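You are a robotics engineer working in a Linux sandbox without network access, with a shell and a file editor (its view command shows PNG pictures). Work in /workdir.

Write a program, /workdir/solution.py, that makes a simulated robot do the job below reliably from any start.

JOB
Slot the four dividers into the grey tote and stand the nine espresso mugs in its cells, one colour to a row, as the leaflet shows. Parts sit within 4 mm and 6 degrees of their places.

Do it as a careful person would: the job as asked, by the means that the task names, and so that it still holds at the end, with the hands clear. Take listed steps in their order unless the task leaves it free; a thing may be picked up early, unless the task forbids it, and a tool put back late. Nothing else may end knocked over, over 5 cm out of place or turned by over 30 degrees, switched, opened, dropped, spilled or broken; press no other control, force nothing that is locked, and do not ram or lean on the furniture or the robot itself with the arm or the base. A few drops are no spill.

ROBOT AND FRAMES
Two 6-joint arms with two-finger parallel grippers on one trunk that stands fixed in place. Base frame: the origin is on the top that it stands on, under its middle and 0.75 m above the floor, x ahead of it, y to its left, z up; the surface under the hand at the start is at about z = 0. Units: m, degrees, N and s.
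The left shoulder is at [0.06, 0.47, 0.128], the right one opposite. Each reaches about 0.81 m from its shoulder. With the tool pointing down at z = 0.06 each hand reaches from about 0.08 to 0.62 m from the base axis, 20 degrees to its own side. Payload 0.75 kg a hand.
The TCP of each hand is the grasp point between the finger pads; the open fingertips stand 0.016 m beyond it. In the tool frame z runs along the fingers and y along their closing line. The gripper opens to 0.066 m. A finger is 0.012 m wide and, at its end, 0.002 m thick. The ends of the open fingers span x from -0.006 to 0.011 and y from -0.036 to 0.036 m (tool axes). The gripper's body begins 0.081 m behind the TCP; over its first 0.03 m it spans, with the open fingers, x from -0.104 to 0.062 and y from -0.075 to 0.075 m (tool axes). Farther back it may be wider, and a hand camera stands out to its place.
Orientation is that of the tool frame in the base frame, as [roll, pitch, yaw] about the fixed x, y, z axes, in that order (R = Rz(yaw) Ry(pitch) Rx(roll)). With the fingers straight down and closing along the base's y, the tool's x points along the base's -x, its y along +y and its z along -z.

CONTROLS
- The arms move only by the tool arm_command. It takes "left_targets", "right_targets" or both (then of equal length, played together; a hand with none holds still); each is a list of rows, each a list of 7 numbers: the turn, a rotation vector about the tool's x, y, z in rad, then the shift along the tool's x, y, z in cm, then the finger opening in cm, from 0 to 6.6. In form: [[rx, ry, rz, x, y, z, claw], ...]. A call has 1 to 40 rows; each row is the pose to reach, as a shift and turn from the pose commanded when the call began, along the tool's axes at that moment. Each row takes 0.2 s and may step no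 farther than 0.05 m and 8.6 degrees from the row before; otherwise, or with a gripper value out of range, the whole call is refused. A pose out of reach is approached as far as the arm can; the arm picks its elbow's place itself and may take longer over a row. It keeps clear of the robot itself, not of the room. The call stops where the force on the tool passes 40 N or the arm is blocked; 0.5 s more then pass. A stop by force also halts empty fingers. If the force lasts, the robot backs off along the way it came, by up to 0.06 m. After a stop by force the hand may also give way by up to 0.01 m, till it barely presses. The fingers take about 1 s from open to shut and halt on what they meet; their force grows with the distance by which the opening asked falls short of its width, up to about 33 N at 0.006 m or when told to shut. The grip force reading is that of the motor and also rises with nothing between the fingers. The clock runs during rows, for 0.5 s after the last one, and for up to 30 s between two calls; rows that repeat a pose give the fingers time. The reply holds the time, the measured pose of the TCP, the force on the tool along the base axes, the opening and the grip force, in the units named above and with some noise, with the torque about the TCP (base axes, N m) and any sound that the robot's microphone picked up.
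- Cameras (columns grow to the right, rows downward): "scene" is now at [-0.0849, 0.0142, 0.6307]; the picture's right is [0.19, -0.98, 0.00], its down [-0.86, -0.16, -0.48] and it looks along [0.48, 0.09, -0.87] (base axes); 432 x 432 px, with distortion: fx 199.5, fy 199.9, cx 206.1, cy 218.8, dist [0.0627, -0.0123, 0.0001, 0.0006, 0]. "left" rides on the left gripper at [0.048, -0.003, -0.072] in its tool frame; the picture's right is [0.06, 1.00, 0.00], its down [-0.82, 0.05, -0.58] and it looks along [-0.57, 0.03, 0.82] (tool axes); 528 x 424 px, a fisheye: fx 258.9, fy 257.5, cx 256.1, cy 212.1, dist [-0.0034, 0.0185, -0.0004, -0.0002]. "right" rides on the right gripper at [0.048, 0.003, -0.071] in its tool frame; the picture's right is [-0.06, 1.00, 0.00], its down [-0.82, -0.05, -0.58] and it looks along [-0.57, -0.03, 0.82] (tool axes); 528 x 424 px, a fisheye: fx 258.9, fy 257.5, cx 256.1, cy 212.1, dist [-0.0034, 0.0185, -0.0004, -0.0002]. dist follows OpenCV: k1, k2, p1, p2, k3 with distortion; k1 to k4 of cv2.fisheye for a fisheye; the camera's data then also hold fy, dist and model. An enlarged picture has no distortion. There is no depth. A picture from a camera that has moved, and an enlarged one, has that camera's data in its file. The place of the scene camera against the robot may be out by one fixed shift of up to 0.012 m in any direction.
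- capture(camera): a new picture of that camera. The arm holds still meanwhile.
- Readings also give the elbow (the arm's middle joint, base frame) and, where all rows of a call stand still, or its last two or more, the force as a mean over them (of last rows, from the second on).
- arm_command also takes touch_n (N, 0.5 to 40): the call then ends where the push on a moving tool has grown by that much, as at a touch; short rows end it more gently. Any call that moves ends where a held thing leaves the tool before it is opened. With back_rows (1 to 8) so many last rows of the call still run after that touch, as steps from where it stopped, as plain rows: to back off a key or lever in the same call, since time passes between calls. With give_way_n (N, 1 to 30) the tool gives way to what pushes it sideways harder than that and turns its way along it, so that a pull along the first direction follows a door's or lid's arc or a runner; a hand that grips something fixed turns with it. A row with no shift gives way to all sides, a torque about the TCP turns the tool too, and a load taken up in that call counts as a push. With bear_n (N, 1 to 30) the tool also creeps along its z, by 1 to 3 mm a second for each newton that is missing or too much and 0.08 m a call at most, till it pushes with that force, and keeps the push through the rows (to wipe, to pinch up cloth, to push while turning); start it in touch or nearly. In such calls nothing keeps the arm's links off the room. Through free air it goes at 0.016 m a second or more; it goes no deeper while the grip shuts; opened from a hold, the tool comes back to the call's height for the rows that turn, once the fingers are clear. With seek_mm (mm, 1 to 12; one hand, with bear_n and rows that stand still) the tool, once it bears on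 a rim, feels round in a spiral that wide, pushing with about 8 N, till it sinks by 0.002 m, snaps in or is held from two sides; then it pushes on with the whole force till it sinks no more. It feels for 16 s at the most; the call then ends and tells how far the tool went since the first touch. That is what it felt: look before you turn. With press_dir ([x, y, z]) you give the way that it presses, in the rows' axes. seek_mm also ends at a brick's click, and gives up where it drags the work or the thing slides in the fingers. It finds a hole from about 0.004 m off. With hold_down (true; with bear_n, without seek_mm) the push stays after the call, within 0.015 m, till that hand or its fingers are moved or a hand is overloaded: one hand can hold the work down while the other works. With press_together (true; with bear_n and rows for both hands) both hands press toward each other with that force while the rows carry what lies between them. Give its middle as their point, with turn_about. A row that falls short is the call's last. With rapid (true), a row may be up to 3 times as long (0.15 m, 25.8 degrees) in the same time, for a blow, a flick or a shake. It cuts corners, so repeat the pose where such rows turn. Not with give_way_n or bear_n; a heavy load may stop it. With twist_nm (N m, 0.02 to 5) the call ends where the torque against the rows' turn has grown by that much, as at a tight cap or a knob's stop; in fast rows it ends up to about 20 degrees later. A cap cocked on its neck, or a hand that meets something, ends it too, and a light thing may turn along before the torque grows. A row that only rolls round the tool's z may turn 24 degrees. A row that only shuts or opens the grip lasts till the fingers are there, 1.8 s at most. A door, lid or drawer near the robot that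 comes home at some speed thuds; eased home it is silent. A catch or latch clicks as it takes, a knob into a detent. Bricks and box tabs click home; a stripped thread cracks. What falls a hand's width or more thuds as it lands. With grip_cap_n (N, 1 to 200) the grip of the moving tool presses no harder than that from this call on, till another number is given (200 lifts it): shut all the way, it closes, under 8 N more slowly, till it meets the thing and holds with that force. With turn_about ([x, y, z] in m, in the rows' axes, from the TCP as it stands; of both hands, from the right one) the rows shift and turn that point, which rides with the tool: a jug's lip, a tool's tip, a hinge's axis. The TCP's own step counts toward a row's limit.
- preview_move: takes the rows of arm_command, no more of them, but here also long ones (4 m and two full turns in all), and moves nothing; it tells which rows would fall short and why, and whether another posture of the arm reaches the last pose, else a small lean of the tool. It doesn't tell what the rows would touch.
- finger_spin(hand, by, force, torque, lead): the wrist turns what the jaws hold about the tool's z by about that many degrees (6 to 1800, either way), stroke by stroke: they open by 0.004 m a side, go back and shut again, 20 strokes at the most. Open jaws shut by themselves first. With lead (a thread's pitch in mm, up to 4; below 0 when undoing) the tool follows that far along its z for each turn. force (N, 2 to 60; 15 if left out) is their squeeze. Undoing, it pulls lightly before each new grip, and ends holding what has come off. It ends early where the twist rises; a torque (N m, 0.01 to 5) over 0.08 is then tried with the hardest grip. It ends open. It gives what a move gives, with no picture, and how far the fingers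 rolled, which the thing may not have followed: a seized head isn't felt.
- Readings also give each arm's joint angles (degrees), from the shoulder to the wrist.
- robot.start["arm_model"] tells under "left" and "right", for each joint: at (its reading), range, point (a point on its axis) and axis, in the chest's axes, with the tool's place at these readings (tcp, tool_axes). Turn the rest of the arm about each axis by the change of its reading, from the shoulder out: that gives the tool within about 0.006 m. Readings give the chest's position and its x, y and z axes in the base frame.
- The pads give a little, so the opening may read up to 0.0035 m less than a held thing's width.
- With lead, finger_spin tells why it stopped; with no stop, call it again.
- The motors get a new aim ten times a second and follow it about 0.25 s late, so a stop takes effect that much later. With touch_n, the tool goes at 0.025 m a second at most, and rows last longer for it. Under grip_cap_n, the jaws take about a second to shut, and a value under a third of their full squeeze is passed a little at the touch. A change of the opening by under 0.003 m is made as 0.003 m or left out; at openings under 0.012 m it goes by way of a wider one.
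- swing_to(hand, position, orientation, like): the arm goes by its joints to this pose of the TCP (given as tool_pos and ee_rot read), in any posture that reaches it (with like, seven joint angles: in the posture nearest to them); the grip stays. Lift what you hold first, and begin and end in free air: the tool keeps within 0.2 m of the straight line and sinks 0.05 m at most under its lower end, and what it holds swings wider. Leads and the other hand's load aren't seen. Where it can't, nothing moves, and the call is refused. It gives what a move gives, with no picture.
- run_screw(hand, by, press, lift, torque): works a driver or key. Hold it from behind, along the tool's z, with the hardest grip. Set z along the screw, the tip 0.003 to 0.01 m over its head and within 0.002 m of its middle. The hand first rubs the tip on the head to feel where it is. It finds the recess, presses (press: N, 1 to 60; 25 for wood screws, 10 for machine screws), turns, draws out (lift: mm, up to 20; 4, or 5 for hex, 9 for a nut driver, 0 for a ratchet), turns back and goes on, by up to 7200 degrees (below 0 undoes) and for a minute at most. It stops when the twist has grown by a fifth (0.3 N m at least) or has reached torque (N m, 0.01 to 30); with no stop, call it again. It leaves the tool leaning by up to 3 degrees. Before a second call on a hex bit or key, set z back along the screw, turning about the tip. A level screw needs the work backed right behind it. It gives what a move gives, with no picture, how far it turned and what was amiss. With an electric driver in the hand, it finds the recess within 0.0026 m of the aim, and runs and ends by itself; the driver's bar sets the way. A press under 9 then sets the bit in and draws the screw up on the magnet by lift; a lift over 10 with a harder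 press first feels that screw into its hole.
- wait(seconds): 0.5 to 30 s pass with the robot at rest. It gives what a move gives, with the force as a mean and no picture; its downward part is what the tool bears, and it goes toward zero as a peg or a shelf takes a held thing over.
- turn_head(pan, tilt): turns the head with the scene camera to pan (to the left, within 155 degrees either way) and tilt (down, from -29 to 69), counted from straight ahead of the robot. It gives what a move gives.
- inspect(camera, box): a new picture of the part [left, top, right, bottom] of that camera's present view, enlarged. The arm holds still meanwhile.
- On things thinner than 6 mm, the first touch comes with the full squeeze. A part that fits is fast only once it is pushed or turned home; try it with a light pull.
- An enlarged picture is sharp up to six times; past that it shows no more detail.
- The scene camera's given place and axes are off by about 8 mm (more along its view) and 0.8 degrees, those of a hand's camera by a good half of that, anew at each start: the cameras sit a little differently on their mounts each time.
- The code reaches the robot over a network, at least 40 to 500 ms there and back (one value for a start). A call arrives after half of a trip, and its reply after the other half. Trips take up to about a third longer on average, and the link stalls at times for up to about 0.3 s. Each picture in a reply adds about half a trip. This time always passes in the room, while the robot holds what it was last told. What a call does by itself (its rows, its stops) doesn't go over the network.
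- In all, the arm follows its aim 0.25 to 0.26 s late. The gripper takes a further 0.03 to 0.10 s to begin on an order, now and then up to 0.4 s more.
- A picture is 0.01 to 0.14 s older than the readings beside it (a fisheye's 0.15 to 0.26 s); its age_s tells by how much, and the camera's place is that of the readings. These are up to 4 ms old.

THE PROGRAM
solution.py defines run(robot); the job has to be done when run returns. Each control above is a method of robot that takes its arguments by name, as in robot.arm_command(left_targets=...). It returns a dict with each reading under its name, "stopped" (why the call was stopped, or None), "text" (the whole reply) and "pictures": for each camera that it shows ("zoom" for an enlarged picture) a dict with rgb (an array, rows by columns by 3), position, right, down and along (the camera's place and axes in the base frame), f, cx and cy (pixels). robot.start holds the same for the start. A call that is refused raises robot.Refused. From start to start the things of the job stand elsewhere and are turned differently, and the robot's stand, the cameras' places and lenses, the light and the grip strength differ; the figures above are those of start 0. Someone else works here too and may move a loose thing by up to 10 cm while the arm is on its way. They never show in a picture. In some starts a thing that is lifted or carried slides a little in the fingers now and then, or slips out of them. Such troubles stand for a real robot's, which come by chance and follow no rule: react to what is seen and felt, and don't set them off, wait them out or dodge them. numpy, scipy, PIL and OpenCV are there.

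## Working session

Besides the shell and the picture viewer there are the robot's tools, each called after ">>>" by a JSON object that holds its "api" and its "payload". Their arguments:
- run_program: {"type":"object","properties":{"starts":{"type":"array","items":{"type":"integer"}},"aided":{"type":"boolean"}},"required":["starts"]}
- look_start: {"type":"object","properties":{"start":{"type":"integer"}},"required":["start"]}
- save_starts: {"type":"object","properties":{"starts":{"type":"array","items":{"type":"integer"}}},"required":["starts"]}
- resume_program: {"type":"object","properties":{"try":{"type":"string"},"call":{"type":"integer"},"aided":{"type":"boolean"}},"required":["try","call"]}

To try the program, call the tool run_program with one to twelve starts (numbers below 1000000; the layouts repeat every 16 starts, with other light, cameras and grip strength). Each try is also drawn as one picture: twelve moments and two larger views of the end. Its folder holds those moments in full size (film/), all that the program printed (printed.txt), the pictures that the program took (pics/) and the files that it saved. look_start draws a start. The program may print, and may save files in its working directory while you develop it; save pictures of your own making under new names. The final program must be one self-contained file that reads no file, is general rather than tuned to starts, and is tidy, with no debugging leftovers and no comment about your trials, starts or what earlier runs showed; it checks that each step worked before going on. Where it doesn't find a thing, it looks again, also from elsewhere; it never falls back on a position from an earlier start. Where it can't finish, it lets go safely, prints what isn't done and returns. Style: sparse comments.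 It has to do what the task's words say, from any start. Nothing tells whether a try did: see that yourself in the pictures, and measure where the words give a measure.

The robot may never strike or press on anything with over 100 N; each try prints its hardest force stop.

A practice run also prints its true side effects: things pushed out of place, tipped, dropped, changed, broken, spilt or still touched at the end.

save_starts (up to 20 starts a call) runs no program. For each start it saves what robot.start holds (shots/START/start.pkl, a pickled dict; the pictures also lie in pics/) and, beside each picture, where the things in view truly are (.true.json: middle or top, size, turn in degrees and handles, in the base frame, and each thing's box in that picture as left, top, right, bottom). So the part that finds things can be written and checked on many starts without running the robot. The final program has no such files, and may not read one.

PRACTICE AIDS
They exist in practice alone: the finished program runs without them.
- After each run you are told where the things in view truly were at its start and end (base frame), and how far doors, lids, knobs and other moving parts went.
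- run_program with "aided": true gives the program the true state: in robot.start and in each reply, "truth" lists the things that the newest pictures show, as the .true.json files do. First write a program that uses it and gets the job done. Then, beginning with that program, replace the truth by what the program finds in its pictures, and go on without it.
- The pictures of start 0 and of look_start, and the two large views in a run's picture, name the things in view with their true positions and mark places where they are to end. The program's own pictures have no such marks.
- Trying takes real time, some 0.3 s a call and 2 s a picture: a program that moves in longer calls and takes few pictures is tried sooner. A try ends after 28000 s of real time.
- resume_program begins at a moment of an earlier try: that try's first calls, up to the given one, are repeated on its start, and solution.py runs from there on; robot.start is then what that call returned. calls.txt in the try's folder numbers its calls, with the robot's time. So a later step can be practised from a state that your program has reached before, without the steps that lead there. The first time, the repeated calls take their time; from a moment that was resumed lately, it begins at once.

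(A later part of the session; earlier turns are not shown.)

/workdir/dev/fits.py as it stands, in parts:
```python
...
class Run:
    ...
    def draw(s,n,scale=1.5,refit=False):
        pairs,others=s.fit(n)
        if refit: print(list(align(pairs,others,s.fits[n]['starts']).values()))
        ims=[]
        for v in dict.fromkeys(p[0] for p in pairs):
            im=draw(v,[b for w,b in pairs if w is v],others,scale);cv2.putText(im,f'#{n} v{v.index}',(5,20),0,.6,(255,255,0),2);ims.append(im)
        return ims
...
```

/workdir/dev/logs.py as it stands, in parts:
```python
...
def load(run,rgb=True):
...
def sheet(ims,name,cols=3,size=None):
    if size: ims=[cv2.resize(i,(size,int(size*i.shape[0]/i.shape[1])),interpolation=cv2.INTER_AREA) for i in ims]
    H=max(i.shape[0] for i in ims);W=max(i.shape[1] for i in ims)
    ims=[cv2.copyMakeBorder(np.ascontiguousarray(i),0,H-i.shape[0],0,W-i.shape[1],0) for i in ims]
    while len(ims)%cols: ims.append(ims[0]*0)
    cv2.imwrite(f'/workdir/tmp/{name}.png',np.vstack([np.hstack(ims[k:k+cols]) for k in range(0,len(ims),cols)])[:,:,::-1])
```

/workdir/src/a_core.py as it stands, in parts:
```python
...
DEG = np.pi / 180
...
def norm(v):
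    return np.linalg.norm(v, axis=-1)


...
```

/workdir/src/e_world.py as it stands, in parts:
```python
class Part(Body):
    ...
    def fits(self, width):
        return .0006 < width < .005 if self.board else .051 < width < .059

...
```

```bash
cd /workdir && cat -n src/f_job.py | sed -n 290,570p; cat dev/logwrap.py; cat dev/ed.py; ls dev; ls
```

```text
   290	
   291	    def release(self, arm):
   292	        part, arm.load = arm.load, None
   293	        part.reset(arm.tool @ arm.held)
   294	        arm.grip(part.narrow)
   295	        arm.line(raised(arm.tool, .045), .01)
   296	        arm.grip(OPEN)
   297	
   298	    def set_down(self, arm, spot):
   299	        """Stands the held mug on the table."""
   300	        part = arm.load
   301	        self.travel(arm, raised(spot @ inv(arm.held), .08))
   302	        arm.held = arm.camera @ self.see_held_mug(arm, self.world.look(arm))
   303	        arm.line(raised(spot @ inv(arm.held), .015), .015)
   304	        arm.line(raised(spot @ inv(arm.held), -.004), .005, learn=False)
   305	        self.release(arm)
   306	        part.reset(flat(*part.T[:2, 3], MUG_H, yaw_of(part.T)))
   307	
   308	    def put_back(self, arm):
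   309	        """Returns the held divider to the slot that it came from."""
   310	        board = arm.load
   311	        self.travel(arm, raised(board.origin @ inv(arm.held), .08))
   312	        for aside in (0, .0015, -.0015, .003, -.003):
   313	            goal = board.origin @ pose(Y * aside) @ inv(arm.held)
   314	            arm.approach(raised(goal, .03))
   315	            arm.line(goal, .005, learn=False)
   316	            if arm.tool[2, 3] < goal[2, 3] + .004:
   317	                break
   318	            arm.line(raised(goal, .04), .008, learn=False)
   319	        else:
   320	            arm.line(raised(goal, .012), .005, learn=False)
   321	        self.release(arm)
   322	
   323	    def goal(self, arm, seat, height):
   324	        return raised(self.world.tote.T @ seat, height) @ inv(arm.held)
   325	
   326	    def miss(self, part, seat, height):
   327	        """How far the part's outline lies from where it should at this height over its seat, along the seat's axes."""
   328	        return apply(inv(raised(self.world.tote.T @ seat, height)) @ part.T, part.shape.hull) - part.shape.hull
   329	
   330	    def line_up(self, arm, seat, height, tolerance, watcher=None):
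   331	        """Brings the held part over its seat till the cameras show it there."""
   332	        for attempt in range(10):
   333	            hover = height + .01 * (attempt == 0)
   334	            if norm(gap(arm.tool, self.goal(arm, seat, height))[:2]) > .02:
   335	                self.travel(arm, self.goal(arm, seat, height + .022))
   336	                if watcher:
   337	                    self.watch(watcher)
   338	            arm.approach(self.goal(arm, seat, hover))
   339	            self.measure_load(arm, watcher)
   340	            miss = self.miss(arm.load, seat, height)
   341	            if (np.abs(miss) < np.multiply(tolerance, 1 + .12 * attempt)).all():
   342	                return
   343	        raise Trouble(f'the {arm.load.kind} part does not settle over its place')
   344	
   345	    def start_board(self, arm, seat):
   346	        """Dips one corner of the held divider into its slot, slides it to the wall and lowers the other end."""
   347	        board, watcher, dipped, within = arm.load, self.other(arm), .040, .031
   348	
   349	        def tipped(end, pitch, inward, sway=0.):
   350	            corner = pose((end * board.shape.half, 0, -BOARD_H))
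   351	            return seat @ corner @ pose(-X * end * inward, rot(np.array([0, end * pitch, sway]) * DEG)) @ inv(corner)
   352	
   353	        def elbow(end):
   354	            q = arm.posture(self.goal(arm, tipped(end, 5, 0), .08), 0)
   355	            return 0 if q is None else q[2]
   356	
   357	        end = max((1, -1), key=elbow)
   358	        self.line_up(arm, tipped(end, 5, .002), .057, (.0015, .0011, .005), watcher)
   359	        arm.line(raised(arm.tool, self.goal(arm, tipped(end, 5, .002), dipped)[2, 3] - arm.tool[2, 3]), .006)
   360	        for sway in (0, .45, .6):
   361	            arm.line(self.goal(arm, tipped(end, 5, -.0012), dipped), .003, learn=False)
   362	            arm.follow(arm.trace([self.goal(arm, tipped(end, 5 * (1 - t), -.0015, sway * np.sin(4 * np.pi * t)),
   363	                                            dipped - .003 * t) for t in np.linspace(0, 1, 15 if sway else 6)[1:]]),
   364	                       learn=False)
   365	            arm.line(self.goal(arm, seat, within), .004, learn=False)
   366	            self.measure_load(arm, watcher)
   367	            miss = self.miss(board, seat, within)
   368	            if np.abs(miss[:, 1]).max() > .0045 or miss[:, 2].min() > .008:
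   369	                break
   370	            if miss[:, 2].max() < .007:
   371	                return True
   372	            end = np.sign(board.shape.hull[np.argmin(miss[:, 2]), 0])
   373	        arm.line(raised(arm.tool, .035), .008, learn=False)
   374	        return False
   375	
   376	    def start_mug(self, arm, seat):
   377	        """Brings the held mug most of the way into its cell."""
   378	        self.line_up(arm, seat, .068, (.002, .002, .01))
   379	        arm.line(self.goal(arm, seat, .016), .009)
   380	        self.measure_load(arm)
   381	        if (np.abs(self.miss(arm.load, seat, .016)) < (.0025, .0025, .006)).all():
   382	            return True
   383	        arm.line(raised(arm.tool, .06), .009)
   384	        return False
   385	
   386	    def put_in(self, arm, seat):
   387	        part = arm.load
   388	        if not any((self.start_board if part.board else self.start_mug)(arm, seat) for _ in range(6)):
   389	            raise Trouble(f'the {part.kind} part does not go into its place')
   390	        arm.line(self.goal(arm, seat, -.003), .006, learn=False)
   391	        self.release(arm)
   392	        part.seat = seat
   393	        part.reset(self.world.tote.T @ seat)
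   394	
   395	    def fixed_views(self, *arms):
   396	        """Pictures of the tote, each with its camera's pose fitted to the tote and its dividers."""
   397	        views, scene = self.steady_views(*arms)
   398	        align([pair for view in (*views, scene) for pair in self.landmarks(view)], self.world.things())
   399	        return [view.reset(view.T) for view in (*views, scene)]
   400	
   401	    def verify(self, part, seat, views):
   402	        """Whether a part stands in its seat; if not, it counts as loose again."""
   403	        world = self.world
   404	        part.loosen(*(([.0005, .001, .002], [.5, 1, .4]) if part.board else ([.002, .002, .001], [1, 1, 4])))
   405	        fits = align([(view, part) for view in views], world.things())
   406	        seen = max(share for share, count in fits.values() if count > 20 or not share) > .4
   407	        off = gap(seat, inv(world.tote.T) @ part.T)
   408	        if part.board:
   409	            good = np.abs(self.miss(part, part.seat, 0)[:, 1:]).max() < .003
   410	            part.reset(world.tote.T @ part.seat if good else part.T)
   411	        else:
   412	            good = norm(off[:2]) < .0026 and abs(off[2]) < .003 and norm(off[3:]) < 4 * DEG
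   413	            part.seat = inv(world.tote.T) @ part.T
   414	        if not (good and seen):
   415	            part.seat = None
   416	        return good and seen
   417	
   418	    # The job
   419	
   420	    def search(self, kind):
   421	        """Looks for parts of a kind again, in the end with the hand cameras from all round."""
   422	        world = self.world
   423	        for arm in self.arms:
   424	            self.park(arm)
   425	        world.survey(kind in LENGTH)
   426	        for arm, side in zip(self.arms, (1, -1)):
   427	            for x, y in ((.42, .25), (.5, .5), (.25, .62), (.18, .25), (.2, .02)):
   428	                if world.loose(kind):
   429	                    return self.park(arm)
   430	                centre = np.array([x, y * side, 0])
   431	                self.vantage(arm, centre, np.pi, .26)
   432	                view = world.look(arm)
   433	                if kind in LENGTH:
   434	                    world.parts += [b for b in world.find_boards(view, centre, .22) if b.kind == kind][:1]
   435	                else:
   436	                    world.find_mugs(view, centre, .17, close=True)
   437	            self.park(arm)
   438	
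   439	    def next_carry(self, kind, places):
   440	        """The next carry for a step of the leaflet, with the place that it serves."""
   441	        world = self.world
   442	        if not world.loose(kind):
   443	            self.search(kind)
   444	        loose = world.loose(kind)
   445	        if not loose:
   446	            raise Trouble(f'no {kind} part is to be seen')
   447	        for index, seat in places:
   448	            inside = [p for p in loose if norm((world.tote.T @ seat - p.T)[:2, 3]) < .025]
   449	            carry = inside and self.plan(inside, seat)
   450	            if carry:
   451	                return index, carry
   452	        seated = [p for (k, _), p in self.filled.items() if k == kind and p.board]
   453	        for parts in filter(None, (loose, seated)):
   454	            for index, seat in places:
   455	                carry = self.plan(parts, seat)
   456	                if carry:
   457	                    return index, carry
   458	        raise Trouble(f'no {kind} part can be brought to its place')
   459	
   460	    def advance(self, kind, places):
   461	        """Carries one part of a kind into an open place, or part of the way."""
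   462	        self.world.await_tote()
   463	        if kind not in LENGTH:
   464	            self.world.renew_mugs()
   465	        index, (part, arm, grip, seat, spot) = self.next_carry(kind, places)
   466	        watcher = self.other(arm) if part.board else None
   467	        if watcher:
   468	            self.watch(watcher)
   469	        else:
   470	            self.park(self.other(arm))
   471	        try:
   472	            if not self.fetch(arm, part, grip):
   473	                return
   474	            if seat is None:
   475	                return self.set_down(arm, spot)
   476	            self.put_in(arm, seat)
   477	        except Trouble:
   478	            self.awkward.append((arm, (self.world.tote.T @ seat if arm.load and spot is None else part.T) @ grip))
   479	            raise
   480	        if self.verify(part, seat, self.fixed_views(arm, watcher)):
   481	            self.filled[kind, index] = part
   482	
   483	    def clear_hands(self):
   484	        """Puts down whatever is still held and takes both hands out of the way."""
   485	        for arm in self.arms:
   486	            part = arm.load
   487	            if not arm.synced:
   488	                arm.resync()
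   489	            if part and not part.fits(arm.width):
   490	                arm.load = None
   491	            if arm.load:
   492	                self.rise(arm, .15)
   493	                if part.board:
   494	                    self.put_back(arm)
   495	                else:
   496	                    spot = self.stopover(part, (arm, inv(arm.held)))
   497	                    self.set_down(arm, part.origin if spot is None else spot)
   498	            if arm.opening < arm.width + .001 < OPEN - .004:
   499	                arm.grip(min(OPEN, arm.width + .006))
   500	            self.rise(arm, .15)
   501	            if arm.opening < OPEN:
   502	                arm.grip(OPEN)
   503	        for arm in self.arms:
   504	            self.park(arm)
   505	
   506	    def check_all(self):
   507	        """Measures every seated part once more, with both hands looking on."""
   508	        for arm in self.arms:
   509	            self.watch(arm)
   510	        views = self.fixed_views(*self.arms)
   511	        for (kind, index), part in list(self.filled.items()):
   512	            if not part.board and not self.verify(part, dict(STEPS)[kind][index], views):
   513	                del self.filled[kind, index]
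   514	        for arm in self.arms:
   515	            self.park(arm)
   516	
   517	    def open_places(self, kind):
   518	        return [(i, seat) for i, seat in enumerate(dict(STEPS)[kind]) if (kind, i) not in self.filled]
   519	
   520	    def missing(self):
   521	        return [kind for kind, _ in STEPS for _ in self.open_places(kind)]
   522	
   523	    def do_step(self, kind):
   524	        troubles = 0
   525	        for _ in range(20):
   526	            if not self.open_places(kind) or troubles > 5:
   527	                return
   528	            try:
   529	                self.advance(kind, self.open_places(kind))
   530	            except Trouble as trouble:
   531	                print(trouble)
   532	                troubles += 1
   533	                self.clear_hands()
   534	                self.world.survey(kind in LENGTH)
   535	
   536	    def run(self):
   537	        for arm in self.arms:
   538	            self.rise(arm, .29)
   539	            arm.resync()
   540	            self.park(arm)
   541	        self.world.find_tote()
   542	        self.world.survey(True)
   543	        for arm in self.arms:
   544	            self.calibrate(arm)
   545	            self.park(arm)
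   546	        for _ in range(3):
   547	            for kind, _ in STEPS:
   548	                self.do_step(kind)
   549	                if kind in LENGTH and self.open_places(kind):
   550	                    return
   551	            self.check_all()
   552	            if not self.missing():
   553	                return
   554	
   555	
   556	def run(robot):
   557	    job = Job(robot)
   558	    for step in (job.run, job.clear_hands):
   559	        try:
   560	            step()
   561	        except (Trouble, robot.Refused) as trouble:
   562	            print(trouble)
   563	    print('not done: ' + ', '.join(job.missing()) if job.missing() else 'done')


class _Log:
    def __init__(self, robot):
        import pickle
        self._r, self._pk = robot, pickle
        self.start, self.Refused = robot.start, robot.Refused
        self._f = open('log.pkl', 'wb')
        self.npic, self.ncall, self.clock = 0, 0, 0
        self._put('start', {}, robot.start)

    def _put(self, name, kw, r):
        for p in (r.get('pictures') or {}).values():
            p['index'] = self.npic
            self.npic += 1
        self.clock = r.get('clock', self.clock)
        r = dict(r)
        r['pictures'] = {c: {k: v for k, v in p.items() if k != 'rgb'} for c, p in (r.get('pictures') or {}).items()}
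        self._pk.dump((name, kw, r), self._f)
        self._f.flush()

    def note(self, name, **kw):
        self._put('note', dict(kw, name=name), {})

    def __getattr__(self, name):
        def call(**kw):
            self.ncall += 1
            try:
                r = getattr(self._r, name)(**kw)
            except self.Refused as e:
                self._put('refused', dict(kw, name=name, why=str(e)), {})
                print('REFUSED', name, e)
                raise
            self._put(name, kw, r)
            return r
        return call


_run, _align, _vinit = run, align, View.__init__
np.set_printoptions(precision=1, suppress=True, linewidth=200)


def _tw(d):
    return np.r_[d[:3] * 1e3, d[3:] / DEG]


def run(robot):
    import sys, traceback, time
    global align
    log, real, t0 = _Log(robot), sys.stdout, time.time()
    sys.stdout = open('out.txt', 'w', buffering=1)
    count = [0]

    def vinit(self, pic):
        _vinit(self, pic)
        self.index = pic.get('index')
    View.__init__ = vinit

    def name(b):
        return f'v{b.index}' if isinstance(b, View) else getattr(b, 'kind', type(b.shape).__name__[:4])

    def align(pairs, others=(), starts=60):
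        res = _align(pairs, others, starts)
        objs = list(dict.fromkeys([b for p in pairs for b in p] + list(others)))
        rec = [dict(name=name(b), T=b.T.copy(), guess=b.guess.copy(), root=b.root, index=getattr(b, 'index', None),
                    free=cv2.imencode('.png', b.free)[1] if isinstance(b, View) else None,
                    shape=(type(b.shape).__name__, dict(vars(b.shape))) if b.shape else None) for b in objs]
        who = sys._getframe(1).f_code.co_name
        log.note('fit', n=count[0], who=who, objs=rec, pairs=[(objs.index(v), objs.index(b)) for v, b in pairs],
                 res=[res[p] for p in pairs], starts=starts)
        if who not in ('find_mugs', 'best_outline') and not (who == 'tote_at_rest' and norm(gap(pairs[0][1].guess, pairs[0][1].T)[:3]) < .0005 and res[pairs[0]][0] > .7):
            movers = [b for b in dict.fromkeys(b for p in pairs for b in p) if b.root.shape[1]]
            print(f'    #{count[0]} {who}', ' '.join(f'{name(v)}:' + ','.join(f'{name(b)[0]}{res[w, b][0] * 100:.0f}/{res[w, b][1]}' for w, b in pairs if w is v) for v in dict.fromkeys(p[0] for p in pairs)),
                  '|', ' '.join(f'{name(b)}({norm(gap(b.guess, b.T)[:3]) * 1e3:.1f} {norm(gap(b.guess, b.T)[3:]) / DEG:.1f})' for b in movers))
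        count[0] += 1
        return res

    def trace(cls, fn):
        inner = getattr(cls, fn)

        def outer(self, *a, **k):
            t = time.process_time()
            if fn == 'follow':
                before = self.q.copy()
            if fn not in ('next_carry', 'approach', 'miss', 'verify', 'follow', 'await_tote', 'release', 'tote_at_rest'):
                print(f'[{log.ncall} t={log.clock:.0f}] {fn}', *[getattr(x, 'side', None) or getattr(x, 'kind', None) or (x if isinstance(x, (str, int)) else '') for x in a])
            try:
                r = inner(self, *a, **k)
            except Trouble as e:
                if not hasattr(e, 'seen'):
                    e.seen = True
                    print(f'TROUBLE [{log.ncall}]', e)
                    real.write(f'[{log.ncall}] {fn}: {str(e)[:70]}\n')
                raise
            if fn == 'follow':
                log.note('lag', side=self.side, q=self.q, want=a[0][-1], aim=self.solve(self.command, self.q, self.chain), push=self.push, before=before, load=self.load and self.load.kind, learn=k.get('learn', True), hold=k.get('hold', 2), who=sys._getframe(1).f_code.co_name)
            if fn == 'tote_at_rest' and not r:
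                print(f'  [{log.ncall}] tote now', self.tote.T[:2, 3] * 1e3, f'{yaw_of(self.tote.T) / DEG:.1f}')
            if fn == 'next_carry':
                c = r[1]
                g = c.grip
                print(f'[{log.ncall} t={log.clock:.0f}] PLAN', c.part.kind, r[0], c.part.T[:2, 3] * 1e3, f'{yaw_of(c.part.T) / DEG:.0f}', c.arm.side, 'turn %.0f lean %.0f shift %.0f' % (yaw_of(g) / DEG, np.arcsin(g[2, 0]) / DEG, g[0, 3] * 1e3), 'final' if c.spot is None else f'stage {c.spot[:2, 3] * 1e3}', f'{time.process_time() - t:.1f}s')
            if fn == 'miss':
                h = a[0].shape.hull
                print('  miss', '%.0f' % (a[2] * 1e3), (r[np.lexsort((h[:, 0], h[:, 2]))[[0, 11]]].ravel() if a[0].board else np.r_[r[:8].mean(0), r[8:16].mean(0), r[-1]]) * 1e3)
            if fn == 'verify':
                print('  VERIFY', a[0].kind, r, _tw(gap(a[1], inv(self.world.tote.T) @ a[0].T)))
            if fn == 'approach':
                print('  approach', _tw(gap(self.tool, a[0])))
            if fn == 'survey':
                print('  parts', ' '.join('%s(%.0f,%.0f,%.0f)' % (p.kind[0], *p.T[:2, 3] * 1e3, yaw_of(p.T) / DEG) for p in self.parts if p.seat is None))
            if fn in ('survey', 'verify', 'fetch'):
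                w = getattr(self, 'world', self)
                log.note('world', fn=fn, tote=w.tote.T, parts=[(p.kind, p.T, p.seat) for p in w.parts], leaflet=w.leaflet and w.leaflet.T)
            return r
        setattr(cls, fn, outer)
    for cls, fns in ((Job, 'calibrate fetch put_in set_down put_back release verify clear_hands next_carry miss search check_all'), (World, 'survey await_tote tote_at_rest'), (Arm, 'approach follow')):
        for fn in fns.split():
            trace(cls, fn)
    try:
        _run(log)
    except Exception:
        traceback.print_exc(file=sys.stdout)
        real.write(traceback.format_exc()[-500:])
    sys.stdout.close()
    sys.stdout = real
    print(open('out.txt').read().splitlines()[-1], f'| calls {log.ncall} pics {log.npic} t {log.clock:.0f} real {time.time() - t0:.0f}')
def sub(f,a,b):
    f='/workdir/src/'+f;s=open(f).read(); assert s.count(a)==1,(f,a,s.count(a)); open(f,'w').write(s.replace(a,b))
def cut(f,a,b,new):
    f='/workdir/src/'+f;s=open(f).read(); assert s.count(a)==1,(f,a,s.count(a)); i=s.index(a);j=s.index(b,i+1); open(f,'w').write(s[:i]+new+s[j:])
build.sh
calls.py
crop.py
e1.py
e2.py
e3.py
ed.py
exp2.py
exp3.py
exp4.py
exp5.py
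fits.py
judge.py
kin0.py
lagdata.py
lib.py
logs.py
logwrap.py
t1.py
t10.py
t11.py
t12.py
t13.py
t14.py
t15.py
t16.py
t2.py
t3.py
t4.py
t5.py
t6.py
t7.py
t8.py
t9.py
tplan.py
__pycache__
dev
pics
runs
shots
solution.py
src
start0
tmp
```

```bash
cd /workdir && ls runs | tail; ls runs/014_start1 | head -20; grep -v "^    #" runs/014_start1/out.txt | awk '/\[8[5-9][0-9]|\[9[0-9][0-9]/{f=1} f' | head -90
```

```text
010_start0
010_start17
011_start0
012_start0
012_start5
013_start0
014_start0
014_start1
014_start12
014_start5
calls.txt
film
film.png
log.pkl
out.txt
pics
printed.txt
solution.py
[870 t=1363] PLAN yellow 2 [464.4 486.2] 180 left turn 8 lean 0 shift -3 final 0.6s
[870 t=1363] fetch left yellow 
  approach [-1.7 -1.2 -0.8 -0.2 -0.   0.3]
  approach [-0.3 -0.4  0.4 -0.  -0.   0. ]
[884 t=1400] put_in left 
  approach [ 0.1  0.4  2.4  0.2 -0.5  0.1]
  miss 68 [-0.1  0.   8.  -0.3 -0.2  8.  -0.3  0.2  7.9]
  miss 16 [-1.9 -1.2  2.3 -1.6 -0.5  2.3 -1.7 -0.9  2.5]
  VERIFY yellow True [-0.2 -2.6  0.5  1.7  1.  -1.6]
[910 t=1434] PLAN red 0 [466.4 198.6] -0 left turn 16 lean 22 shift -5 final 3.2s
[910 t=1434] fetch left red 
  approach [ 0.5 -0.6 -0.3 -0.2 -0.1  0.2]
  approach [-0.2  0.  -0.8  0.1 -0.   0. ]
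  approach [ 0.5  0.4 -0.   0.1 -0.  -0.2]
  approach [-0.3  0.3 -0.2  0.1 -0.1  0.1]
[929 t=1478] put_in left 
  approach [-0.3 -0.2  2.8  0.1 -0.2 -0.4]
  miss 68 [ 0.5 -0.3  7.4  1.6  0.   7.4  1.3  0.4  8.2]
  miss 16 [-2.8 -1.1  2.  -3.  -0.7  2.  -2.9 -0.8  1.9]
  approach [-0.8  0.1  1.6  0.   0.4 -0.2]
  miss 68 [-0.4 -0.3  6.8 -0.6  0.2  6.8 -0.5  0.5  6.6]
  miss 16 [-2.8 -0.9  1.8 -2.9 -0.3  1.8 -2.9 -0.7  1.7]
  approach [ 0.5 -0.   1.6 -0.  -0.3  0.3]
  miss 68 [-2.4 -1.9  7.4 -2.8 -2.1  7.4 -2.7 -2.2  7. ]
  approach [ 0.3 -0.   0.4 -0.1 -0.3  0. ]
  miss 68 [-2.9 -1.4 -0.3 -2.9 -1.4 -0.3 -2.9 -1.4 -0.3]
  approach [-0.3 -0.4  1.4  0.1 -0.   0. ]
  miss 68 [-2.5 -0.8 -1.5 -2.4 -0.8 -1.5 -2.5 -0.8 -1.5]
  approach [-0.3  1.3 -1.1  0.1 -0.2  0.1]
  miss 68 [-1.1 -1.4  0.4 -1.4 -1.5  0.4 -1.3 -1.5  0.2]
TROUBLE [966] lost sight of the tote
lost sight of the tote
[966 t=1532] clear_hands
[967 t=1537] set_down left 
[980 t=1568] survey False
  parts r(470,195,-41) r(237,377,96) r(71,291,-136)
[995 t=1568] PLAN red 0 [236.8 377.2] 96 left turn 0 lean 0 shift -3 stage [190.   0.] 4.3s
[995 t=1568] fetch left red 
  approach [ 0.2 -0.3 -0.4 -0.   0.3  0.7]
[1006 t=1604] set_down left 
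[1023 t=1624] PLAN red 0 [188.   -0.4] -180 right turn 16 lean 0 shift -3 final 2.2s
[1025 t=1637] fetch right red 
  approach [-0.8  0.2  0.7  0.2  0.1  0.2]
[1035 t=1658] put_in right 
  approach [-0.2 -0.3  1.3  0.3  0.1 -0.1]
  miss 68 [-0.  -0.6  9.4  0.6 -0.7  9.4  0.4 -0.1  9.9]
  miss 16 [-0.  -0.6 -0.5 -0.3 -0.4 -0.5 -0.2 -0.7 -0.7]
  VERIFY red True [-0.2 -1.5  1.5  0.7  1.4 -1.1]
[1059 t=1684] PLAN red 1 [469.6 195.4] -41 left turn 16 lean 12 shift -4 final 1.8s
[1061 t=1700] fetch left red 
  approach [ 1.   1.3  1.8  0.2 -0.5  0.2]
  approach [-0.3  0.4 -0.6  0.1 -0.3  0.2]
  approach [ 1.5  0.1  0.8 -0.3  0.  -0. ]
  approach [-0.5  0.3  0.1 -0.   0.  -0.2]
[1081 t=1740] put_in left 
  approach [-0.  -0.6  2.1  0.1 -0.4 -0.2]
  miss 68 [ 0.2 -0.7  8.6  0.4 -0.5  8.6  0.3 -0.9  8.8]
  miss 16 [-1.5  0.1  1.1 -1.5 -0.   1.1 -1.5  0.2  1.1]
  VERIFY red True [-0.6 -2.3 -0.6  3.   0.7  0.6]
[1104 t=1763] PLAN red 2 [ 71.4 291.2] -136 left turn 8 lean 0 shift -3 final 1.0s
[1104 t=1763] fetch left red 
  approach [ 0.2 -0.2 -2.5  0.5 -0.1  0.5]
[1116 t=1800] put_in left 
  approach [-1.7  0.6  6.2 -0.5  0.2  0.1]
  miss 68 [-0.6  1.1  4.1 -0.3  2.4  4.1 -0.6 -1.6  4.3]
  approach [ 0.3  0.8  2.5 -0.4  0.  -0.2]
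  miss 68 [-1.3 -1.5 -2.7 -1.7 -1.1 -2.7 -1.6 -1.1 -3. ]
  miss 16 [-2.2 -2.7 -0.5 -2.  -2.5 -0.5 -2.1 -2.9 -0.4]
  approach [-0.5  0.7  1.3 -0.1 -0.1 -0.4]
  miss 68 [-0.8 -0.6  7.9 -1.5 -0.5  7.9 -1.3 -0.1  7.4]
  miss 16 [-0.5 -1.   0.6 -0.3 -1.1  0.6 -0.4 -1.1  0.7]
  VERIFY red False [ 0.7 -3.3 -0.   2.8  2.4 -5.2]
[1153 t=1848] PLAN red 2 [316.6  75.2] -56 left turn 24 lean 0 shift -3 stage [190.   0.] 3.9s
[1153 t=1848] fetch left red 
[1162 t=1859] PLAN red 2 [318.3  75.4] -51 left turn 8 lean 12 shift -4 final 3.2s
[1162 t=1859] fetch left red 
[1171 t=1870] PLAN red 2 [317.9  75.8] -51 left turn 16 lean -12 shift -1 final 3.2s
[1171 t=1870] fetch left red 
  approach [-1.   0.2 -0.3 -0.1  0.2  0. ]
[1180 t=1895] put_in left 
  approach [ 0.3  0.   3.8 -0.4 -0.2 -0.2]
  miss 68 [-0.   1.2  7.4 -0.3  0.9  7.4 -0.2  1.4  7.2]
  miss 16 [-0.9 -1.2  0.4 -1.  -1.3  0.4 -0.9 -1.4  0.4]
  VERIFY red False [-0.4 -3.7 -0.2  2.4  2.1 -4.9]
TROUBLE [1202] no red part can be brought to its place
no red part can be brought to its place
[1202 t=1914] clear_hands
[1206 t=1952] survey False
  parts r(316,76,-56)
TROUBLE [1221] no red part can be brought to its place
```

```bash
cd /workdir && cat dev/t16.py; cat dev/lagdata.py; cat dev/t13.py; cat dev/logs.py; cat dev/lib.py; cat dev/judge.py
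```

```text
from lib import *
from scipy.optimize import minimize
A=pickle.load(open('../tmp/lag.pkl','rb'))
G={}
for d in A:
    J=d['J'];T=d['T'];com=T[:3,3]-.12*T[:3,2]
    d['lev']=-np.cross(J[3:].T,com-d['pts'])[:,2];d['mug']=d['load'] in('red','blue','yellow')
    G.setdefault((d['run'],d['side']),[]).append(d)
def sim(p,j,post):
    a,f,b,h,m,k1,k2,tau,kl=p;E=[]
    for ds in G.values():
        loc=np.zeros(2);glob=np.zeros(2)
        for d in ds:
            loc*=np.exp(-norm(d['q']-d['before'])/max(.02,abs(tau)))
            if not d['learn']: continue
            s=d['push'][j];L=d['lev'][j]*post;w=np.array([1-s,1+s])/2
            e=(d['q'][j]-d['aim'][j])/DEG-(a+f*s+b*L+h*s*abs(L)+m*d['mug']*L+w@(loc+glob))
            E.append(e)
            if abs(s)==1:
                e=np.clip(e,-.8,.8);loc+=k1*e*w+k2*e*(1-w);glob+=kl*e*(w+.5*(1-w))
    return np.array(E)
D=[d for ds in G.values() for d in ds if d['learn']]
fine=np.array([d['who']!='travel' for d in D])
init=[[0,-.14,0,0,0],[-.23,-.12,2.86,-1.38,.1],[-.5,-.12,3,-.8,.7],[.06,-.16,9.8,0,0],[.06,-.16,4,0,0],[0,-.18,6.8,0,0]]
E=[]
for j in range(6):
    s=minimize(lambda p:np.mean(sim(p,j,1)[fine]**2),init[j]+[.4,.2,1,.05],method='BFGS',options=dict(maxiter=25));E.append(sim(s.x,j,1))
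    print(j,s.x,'rms %.3f'%np.sqrt(s.fun),'now %.3f'%np.sqrt(np.mean([((d['q'][j]-d['want'][j])/DEG)**2 for d,f in zip(D,fine) if f])))
E=np.array(E).T*DEG
for who in('approach','line'):
  for mug in (0,1):
    C=np.array([d['J']@e for d,e in zip(D,E) if d['who']==who and d['mug']==mug]);print(who,mug,len(C),'mean',tw(C.mean(0)),'sd',tw(C.std(0)))
from fits import *
out=[]
for run in sys.argv[1:]:
    r=Run(run)
    class R: start=dict(r.L[0][2]); 
    R.start['pictures']={c:dict(p,rgb=np.zeros((9,9,3),np.uint8)) for c,p in R.start['pictures'].items()}
    arms={s:Arm(R,s) for s in('left','right')}
    for name,kw,rep in r.L:
        if name=='note' and kw['name']=='lag' and kw['aim'] is not None:
            T,J,pts=arms[kw['side']].chain(kw['q']);out.append(dict(kw,run=run,J=J,T=T,pts=pts))
pickle.dump(out,open('../tmp/lag.pkl','wb'))
from fits import *
allr=[]
for run in sys.argv[1:]:
    r=Run(run);R=[]
    for n,f in r.fits.items():
        if f['who']!='verify' or len(f['pairs'])!=2: continue
        pairs,others=r.fit(n);mug=pairs[0][1]
        if not isinstance(mug.shape,MugShape): continue
        marks,oth=r.fit(n-1);tote=[b for b in oth if b.name=='Tote'][0]
        m=[b for b in oth if b.name==mug.name and norm(b.T[:3,3]-mug.guess[:3,3])<.01][0]
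        row=[]
        for v in dict.fromkeys(p[0] for p in marks):
            m.reset(mug.guess,spread([.002,.002,0],[0,0,4]))
            res=align([p for p in marks if p[0] is v]+[(v,m)],oth)
            L=inv(tote.T)@m.T;row+=[*L[:2,3]*1e3,yaw_of(L)/DEG]
        tr=r.truth[pairs[1][0].index]['truth'];tt=[t for t in tr if t['name']=='grey tote'][0];T=flat(*tt['centre'][:2],0,tt['yaw']*DEG)
        c=[(apply(inv(T),t['centre'])[:2]*1e3-8.5*np.array([np.cos(39.5*DEG),np.sin(39.5*DEG)]),t['yaw']-tt['yaw']) for t in tr if 'mug' in t['name']]
        p,y=min(c,key=lambda c:norm(c[0]-row[:2]));S=inv(tote.T)@mug.guess
        R.append(row+[*p,y,*S[:2,3]*1e3,39.5])
    R=np.array(R);h,s,t,g=R[:,0:3],R[:,3:6],R[:,6:9],R[:,9:12]
    def rem(d):
        A=np.zeros((2*len(d),3));A[0::2,0]=1;A[1::2,1]=1;A[0::2,2]=-g[:,1];A[1::2,2]=g[:,0]
        x=np.linalg.lstsq(A,d[:,:2].ravel(),rcond=None)[0];return np.r_[x[:2],x[2]/DEG],(d[:,:2].ravel()-A@x).std()
    print(run,len(R))
    for nm,d in (('hand-true',h-t),('scene-true',s-t),('hand-scene',h-s),('true-goal',t-g),('hand-goal',h-g)): print('  ',nm,'mean',d.mean(0),'sd',d.std(0),'rigid',*rem(d))
import pickle,glob,cv2,os,json,numpy as np
def load(run,rgb=True):
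    d=run if os.path.isdir(run) else glob.glob(f'/workdir/runs/{run}*')[0]
    out=[];f=open(d+'/log.pkl','rb')
    while True:
        try: out.append(pickle.load(f))
        except (EOFError,pickle.UnpicklingError): break
    pics=sorted(glob.glob(d+'/pics/*.png'),key=lambda p:int(os.path.basename(p).split('_')[0]))
    first=os.path.basename(pics[0]).split('_')[0]
    st=[p for p in pics if os.path.basename(p).startswith(first+'_')];rest=pics[len(st):];k=0
    for name,kw,r in out:
        for c,p in r.get('pictures',{}).items():
            if name=='start': p['file']=[x for x in st if c in os.path.basename(x)][0]
            else: p['file']=rest[k];k+=1
            if rgb: p['rgb']=np.ascontiguousarray(cv2.imread(p['file'])[:,:,::-1])
    return out
def sheet(ims,name,cols=3,size=None):
    if size: ims=[cv2.resize(i,(size,int(size*i.shape[0]/i.shape[1])),interpolation=cv2.INTER_AREA) for i in ims]
    H=max(i.shape[0] for i in ims);W=max(i.shape[1] for i in ims)
    ims=[cv2.copyMakeBorder(np.ascontiguousarray(i),0,H-i.shape[0],0,W-i.shape[1],0) for i in ims]
    while len(ims)%cols: ims.append(ims[0]*0)
    cv2.imwrite(f'/workdir/tmp/{name}.png',np.vstack([np.hstack(ims[k:k+cols]) for k in range(0,len(ims),cols)])[:,:,::-1])
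import sys,glob,pickle,json,time
for f in sorted(glob.glob('/workdir/src/*.py')): exec(compile(open(f).read(),f,'exec'))
from logs import load,sheet
np.set_printoptions(precision=2,suppress=True,linewidth=200)
def draw(view,bodies,others=(),scale=1,mask=True):
    im=cv2.resize(view.rgb,None,fx=scale,fy=scale,interpolation=cv2.INTER_CUBIC)
    if mask:
        cs,_=cv2.findContours(cv2.resize(view.free,None,fx=scale,fy=scale,interpolation=0),cv2.RETR_LIST,cv2.CHAIN_APPROX_SIMPLE);cv2.drawContours(im,cs,-1,(0,120,255),1)
    for b in bodies:
        m=Matches(view,b,list(bodies)+list(others),0)
        if not m.count: continue
        w=(m.score*np.exp(-.5*(m.place/(1.5*m.noise[:,None]))**2)).max(1)
        for u,k in zip(m.uv,w):
            cv2.circle(im,tuple(int(x) for x in ((u+.5)*scale-.5)*16),16,(0,255,0) if k>.3 else (255,0,255),-1,cv2.LINE_AA,4)
    return im
def tw(d): return np.r_[d[:3]*1e3,d[3:]/DEG]
def truth(r,name): return [t for t in r.get('truth',[]) if name in t['name']]
def rd(r,side): return pose(r[side+'_tool_pos'],Rotation.from_euler('xyz',r[side+'_ee_rot'],degrees=True).as_matrix())
# judge.py RUN...  (aided runs: last logged truth)   |   judge.py - "tote x y yaw; l x y yaw; ..." (mm)
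from lib import *
def judge(things):
    tote=[t for t in things if t[0]=='t'][0];T=flat(tote[1],tote[2],0,tote[3]*DEG)
    if not -135<tote[3]<45: T=T@HALF_TURN
    worst=[0,0];n=0;used=set()
    for k,x,y,yaw in things:
        if k=='t': continue
        kind,seats=[s for s in STEPS if s[0][0]==k][0];p=apply(inv(T),[x,y,0])[:2];best=None
        for i,s in enumerate(seats):
            c=apply(s,[0 if kind in LENGTH else .0085,0,0])[:2]
            e=(norm(c-p)*1e3,abs(wrap(yaw*DEG-yaw_of(T@s),np.pi if kind in LENGTH else 2*np.pi))/DEG,i)
            best=min(best or e,e)
        used.add((k,best[2]));worst=np.maximum(worst,best[:2]);n+=1
        if best[0]>2.8 or best[1]>3.5: print('   ',kind,x,y,'%.1f mm %.1f deg'%best[:2])
    return f'{n} parts in {len(used)} places, worst {worst[0]:.1f} mm {worst[1]:.1f} deg'
if sys.argv[1]=='-':
    for a in sys.argv[2:]:
        print(judge([(s.split()[0],float(s.split()[1])/1e3,float(s.split()[2])/1e3,float(s.split()[3])) for s in a.split(';')]))
else:
    for run in sys.argv[1:]:
        L=load(run,rgb=False)
        for n,kw,r in L[::-1]:
            t=[x for x in r.get('truth',[]) if x['name']=='grey tote' or 'divider' in x['name'] or 'mug' in x['name']]
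            if len(t)==14: break
        print(run,judge([('t' if 'tote' in x['name'] else x['name'][0],*x['centre'][:2],x['yaw']) for x in t]))
```

```bash
cd /workdir && awk '/^\[929/{f=1} /^\[967/{f=0} f' runs/014_start1/out.txt | cut -c1-170 | tail -22; cat dev/fits.py
```

```text
    #677 see_held_mug v429:r82/77 | red(0.1 0.1)
    #678 measure_load v429:T72/25,s55/3,s76/47,l63/28,l60/71 | v429(1.9 0.2)
  miss 16 [-2.8 -0.9  1.8 -2.9 -0.3  1.8 -2.9 -0.7  1.7]
  approach [ 0.5 -0.   1.6 -0.  -0.3  0.3]
    #680 see_held_mug v431:r77/77 | red(0.1 0.2)
    #681 measure_load v431:T62/21,s73/33,s61/71,l43/119,l60/32 | v431(0.7 0.1)
  miss 68 [-2.4 -1.9  7.4 -2.8 -2.1  7.4 -2.7 -2.2  7. ]
  approach [ 0.3 -0.   0.4 -0.1 -0.3  0. ]
    #683 see_held_mug v433:r78/77 | red(0.1 0.3)
    #684 measure_load v433:T57/20,s75/31,s62/70,l46/107,l40/35 | v433(1.2 0.2)
  miss 68 [-2.9 -1.4 -0.3 -2.9 -1.4 -0.3 -2.9 -1.4 -0.3]
  approach [-0.3 -0.4  1.4  0.1 -0.   0. ]
    #686 see_held_mug v435:r78/77 | red(0.0 0.1)
    #687 measure_load v435:T57/20,s74/31,s61/69,l47/106,l41/36 | v435(0.8 0.1)
  miss 68 [-2.5 -0.8 -1.5 -2.4 -0.8 -1.5 -2.5 -0.8 -1.5]
  approach [-0.3  1.3 -1.1  0.1 -0.2  0.1]
    #689 see_held_mug v437:r78/77 | red(0.0 0.2)
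    #690 measure_load v437:T59/20,s75/30,s62/70,l46/110,l42/31 | v437(0.6 0.1)
  miss 68 [-1.1 -1.4  0.4 -1.4 -1.5  0.4 -1.3 -1.5  0.2]
TROUBLE [966] lost sight of the tote
lost sight of the tote
[966 t=1532] clear_hands
from lib import *
class Run:
    def __init__(s,run):
        s.L=load(run,rgb=False);s.pics={};s.fits={};s.truth={}
        for n,kw,r in s.L:
            for p in r.get('pictures',{}).values(): s.pics[p['index']]=p;s.truth[p['index']]=r
            if n=='note' and kw['name']=='fit': s.fits[kw['n']]=kw
    def view(s,i):
        p=dict(s.pics[i]);p['rgb']=np.ascontiguousarray(cv2.imread(p['file'])[:,:,::-1]);v=View(p);v.index=i;return v
    def fit(s,n):
        f=s.fits[n];O=[]
        for o in f['objs']:
            if o['free'] is not None:
                b=s.view(o['index']);b.free=cv2.imdecode(o['free'],0)
            else:
                c,d=o['shape'];sh=globals()[c]
                sh=sh(d['kind']) if c=='BoardShape' else sh(d['opening']) if c=='FingerShape' else sh(d['handle']) if c=='MugShape' else sh()
                b=Body(o['T'],shape=sh)
            b.reset(o['guess'],o['root']);b.T=o['T'].copy();b.name=o['name'];O.append(b)
        return [(O[i],O[j]) for i,j in f['pairs']],[b for b in O if not isinstance(b,View)]
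    def draw(s,n,scale=1.5,refit=False):
        pairs,others=s.fit(n)
        if refit: print(list(align(pairs,others,s.fits[n]['starts']).values()))
        ims=[]
        for v in dict.fromkeys(p[0] for p in pairs):
            im=draw(v,[b for w,b in pairs if w is v],others,scale);cv2.putText(im,f'#{n} v{v.index}',(5,20),0,.6,(255,255,0),2);ims.append(im)
        return ims
if __name__=='__main__':
    r=Run(sys.argv[1]);ims=[]
    for a in sys.argv[2:]:
        ims+=[r.view(int(a[1:])).rgb] if a[0]=='v' else r.draw(int(a),1.25)
    sheet(ims,'a',min(3,len(ims)))
```

```bash
cd /workdir/dev && python3 - <<'E'
from fits import *
r=Run('014_start1')
for n in range(688,700):
    f=r.fits[n];print(n,f['who'],f['res'],[o['name'] for o in f['objs'] if o['free'] is not None])
ims=r.draw(688,1.25)+r.draw(691,1.25)+r.draw(690,1.25)+r.draw(692,1.25)
sheet(ims,'a',2)
E
```

```text
688 tote_at_rest [(np.float64(0.903037020443086), 45)] ['v438']
689 see_held_mug [(np.float64(0.7833299643075384), 77)] ['v437']
690 measure_load [(np.float64(0.5941447284224262), 20), (np.float64(0.748595322627599), 30), (np.float64(0.6216968919822976), 70), (np.float64(0.4617789112273192), 110), (np.float64(0.4159872170982322), 31)] ['v437']
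691 tote_at_rest [(np.float64(0.8319080995720091), 24)] ['v440']
692 see_held_mug [(np.float64(0.7656698287102194), 77)] ['v442']
693 tote_at_rest [(np.float64(0.7809721299825221), 146)] ['v443']
694 best_outline [(np.float64(0.824558526676759), 114)] ['v444']
695 best_outline [(np.float64(0.8185361673509057), 115)] ['v444']
696 best_outline [(np.float64(0.8234952142609897), 114)] ['v444']
697 best_outline [(np.float64(0.8160638827210228), 115)] ['v444']
698 best_outline [(np.float64(0.8249104116926678), 114)] ['v444']
699 best_outline [(np.float64(0.8244950521544634), 114)] ['v444']
```

View /workdir/tmp/a.png

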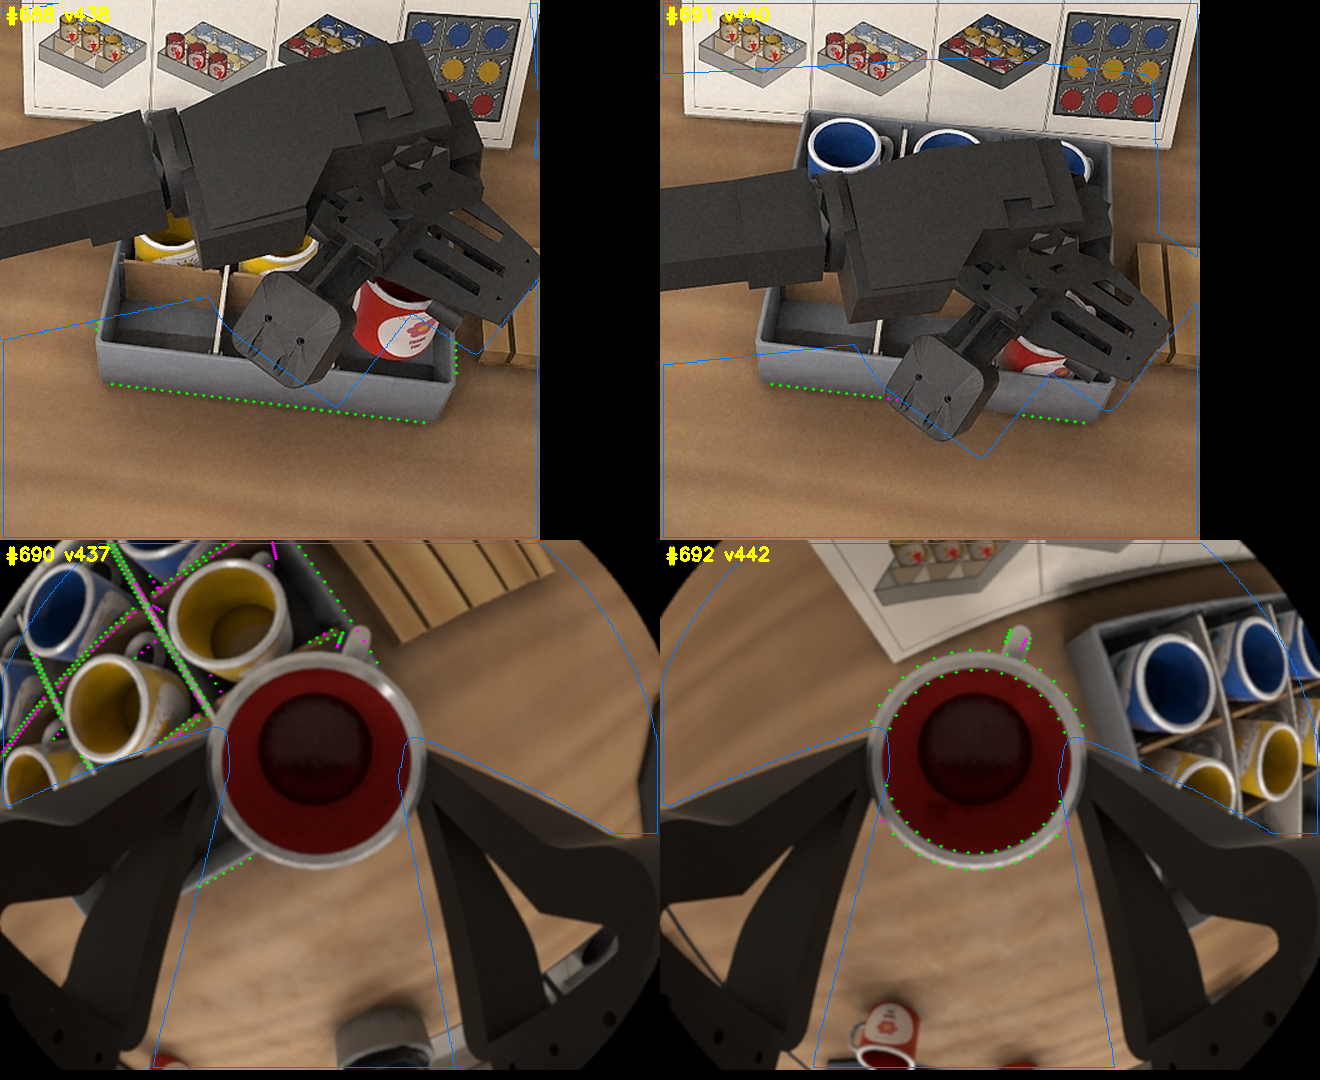

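```bash
cd /workdir/dev && cat > t17.py <<'E'
from lib import *
A=pickle.load(open('../tmp/lag.pkl','rb'))
G={}
for d in A:
    J=d['J'];T=d['T'];com=T[:3,3]-.12*T[:3,2]
    d['lev']=-np.cross(J[3:].T,com-d['pts'])[:,2];d['mug']=d['load'] in('red','blue','yellow')
    G.setdefault((d['run'],d['side']),[]).append(d)
C=np.array([(-.02,-.13,0,0,0),(-.14,-.04,2.71,-1.61,.17),(-.48,-.10,2.65,-1.08,.33),(-.03,-.20,9.74,0,0),(.08,-.18,3.64,0,-.68),(-.02,-.14,6.8,0,0)]).T
def sim(k1,k2,tau,kl,mug=1):
    out={}
    a,f,b,h,m=C
    for ds in G.values():
        loc=np.zeros((2,6));glob=np.zeros((2,6))
        for d in ds:
            loc*=np.exp(-norm(d['q']-d['before'])/tau)
            if not d['learn']: continue
            s=d['push'];L=d['lev'];w=np.array([1-s,1+s])/2
            e=(d['q']-d['aim'])/DEG-(a+f*s+b*L*(1+mug*.09*d['mug'])+h*s*abs(L)+(w*(loc+glob)).sum(0))
            out.setdefault((d['who'],d['mug']),[]).append(d['J']@e*DEG)
            e=np.clip(e,-.8,.8)*(abs(s)==1);loc+=k1*e*w+k2*e*(1-w);glob+=kl*e*(w+.5*(1-w))
    return ' | '.join('%s%d '%k+str(np.sqrt((np.array(out[k])[:,:3]**2).mean(0))*1e3) for k in (('approach',0),('approach',1),('line',0),('line',1)))
for p in ((.25,.12,1,.06),(.25,.12,1,.06,0),(0,0,1,0),(0,0,1,.1),(0,0,1,.2),(0,0,1,.3),(.2,.1,1e9,0),(.3,.15,3,0),(.3,.15,1,.05),(.35,.15,1,.05)): print(p,sim(*p))
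E
python3 t17.py
```

```text
(0.25, 0.12, 1, 0.06) approach0 [0.71 0.59 0.97] | approach1 [0.74 0.56 1.15] | line0 [0.68 0.63 1.15] | line1 [0.87 0.71 1.13]
(0.25, 0.12, 1, 0.06, 0) approach0 [0.72 0.6  0.95] | approach1 [0.75 0.57 1.25] | line0 [0.67 0.64 1.38] | line1 [0.88 0.73 1.35]
(0, 0, 1, 0) approach0 [1.08 0.78 1.31] | approach1 [1.62 0.65 1.06] | line0 [1.14 0.84 1.27] | line1 [1.79 0.78 1.15]
(0, 0, 1, 0.1) approach0 [0.75 0.61 1.01] | approach1 [0.75 0.57 1.14] | line0 [0.7  0.64 1.12] | line1 [0.87 0.73 1.14]
(0, 0, 1, 0.2) approach0 [0.75 0.63 1.  ] | approach1 [0.71 0.59 1.22] | line0 [0.68 0.63 1.18] | line1 [0.88 0.74 1.24]
(0, 0, 1, 0.3) approach0 [0.76 0.64 1.02] | approach1 [0.73 0.61 1.32] | line0 [0.68 0.63 1.25] | line1 [0.89 0.76 1.33]
(0.2, 0.1, 1000000000.0, 0) approach0 [0.75 0.63 1.  ] | approach1 [0.71 0.59 1.22] | line0 [0.68 0.63 1.18] | line1 [0.88 0.74 1.24]
(0.3, 0.15, 3, 0) approach0 [0.8  0.64 1.04] | approach1 [0.8  0.59 1.14] | line0 [0.77 0.68 1.2 ] | line1 [1.04 0.72 1.14]
(0.3, 0.15, 1, 0.05) approach0 [0.71 0.6  0.98] | approach1 [0.74 0.57 1.15] | line0 [0.68 0.64 1.16] | line1 [0.88 0.71 1.13]
(0.35, 0.15, 1, 0.05) approach0 [0.72 0.6  0.98] | approach1 [0.74 0.57 1.18] | line0 [0.68 0.64 1.17] | line1 [0.87 0.72 1.16]
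```

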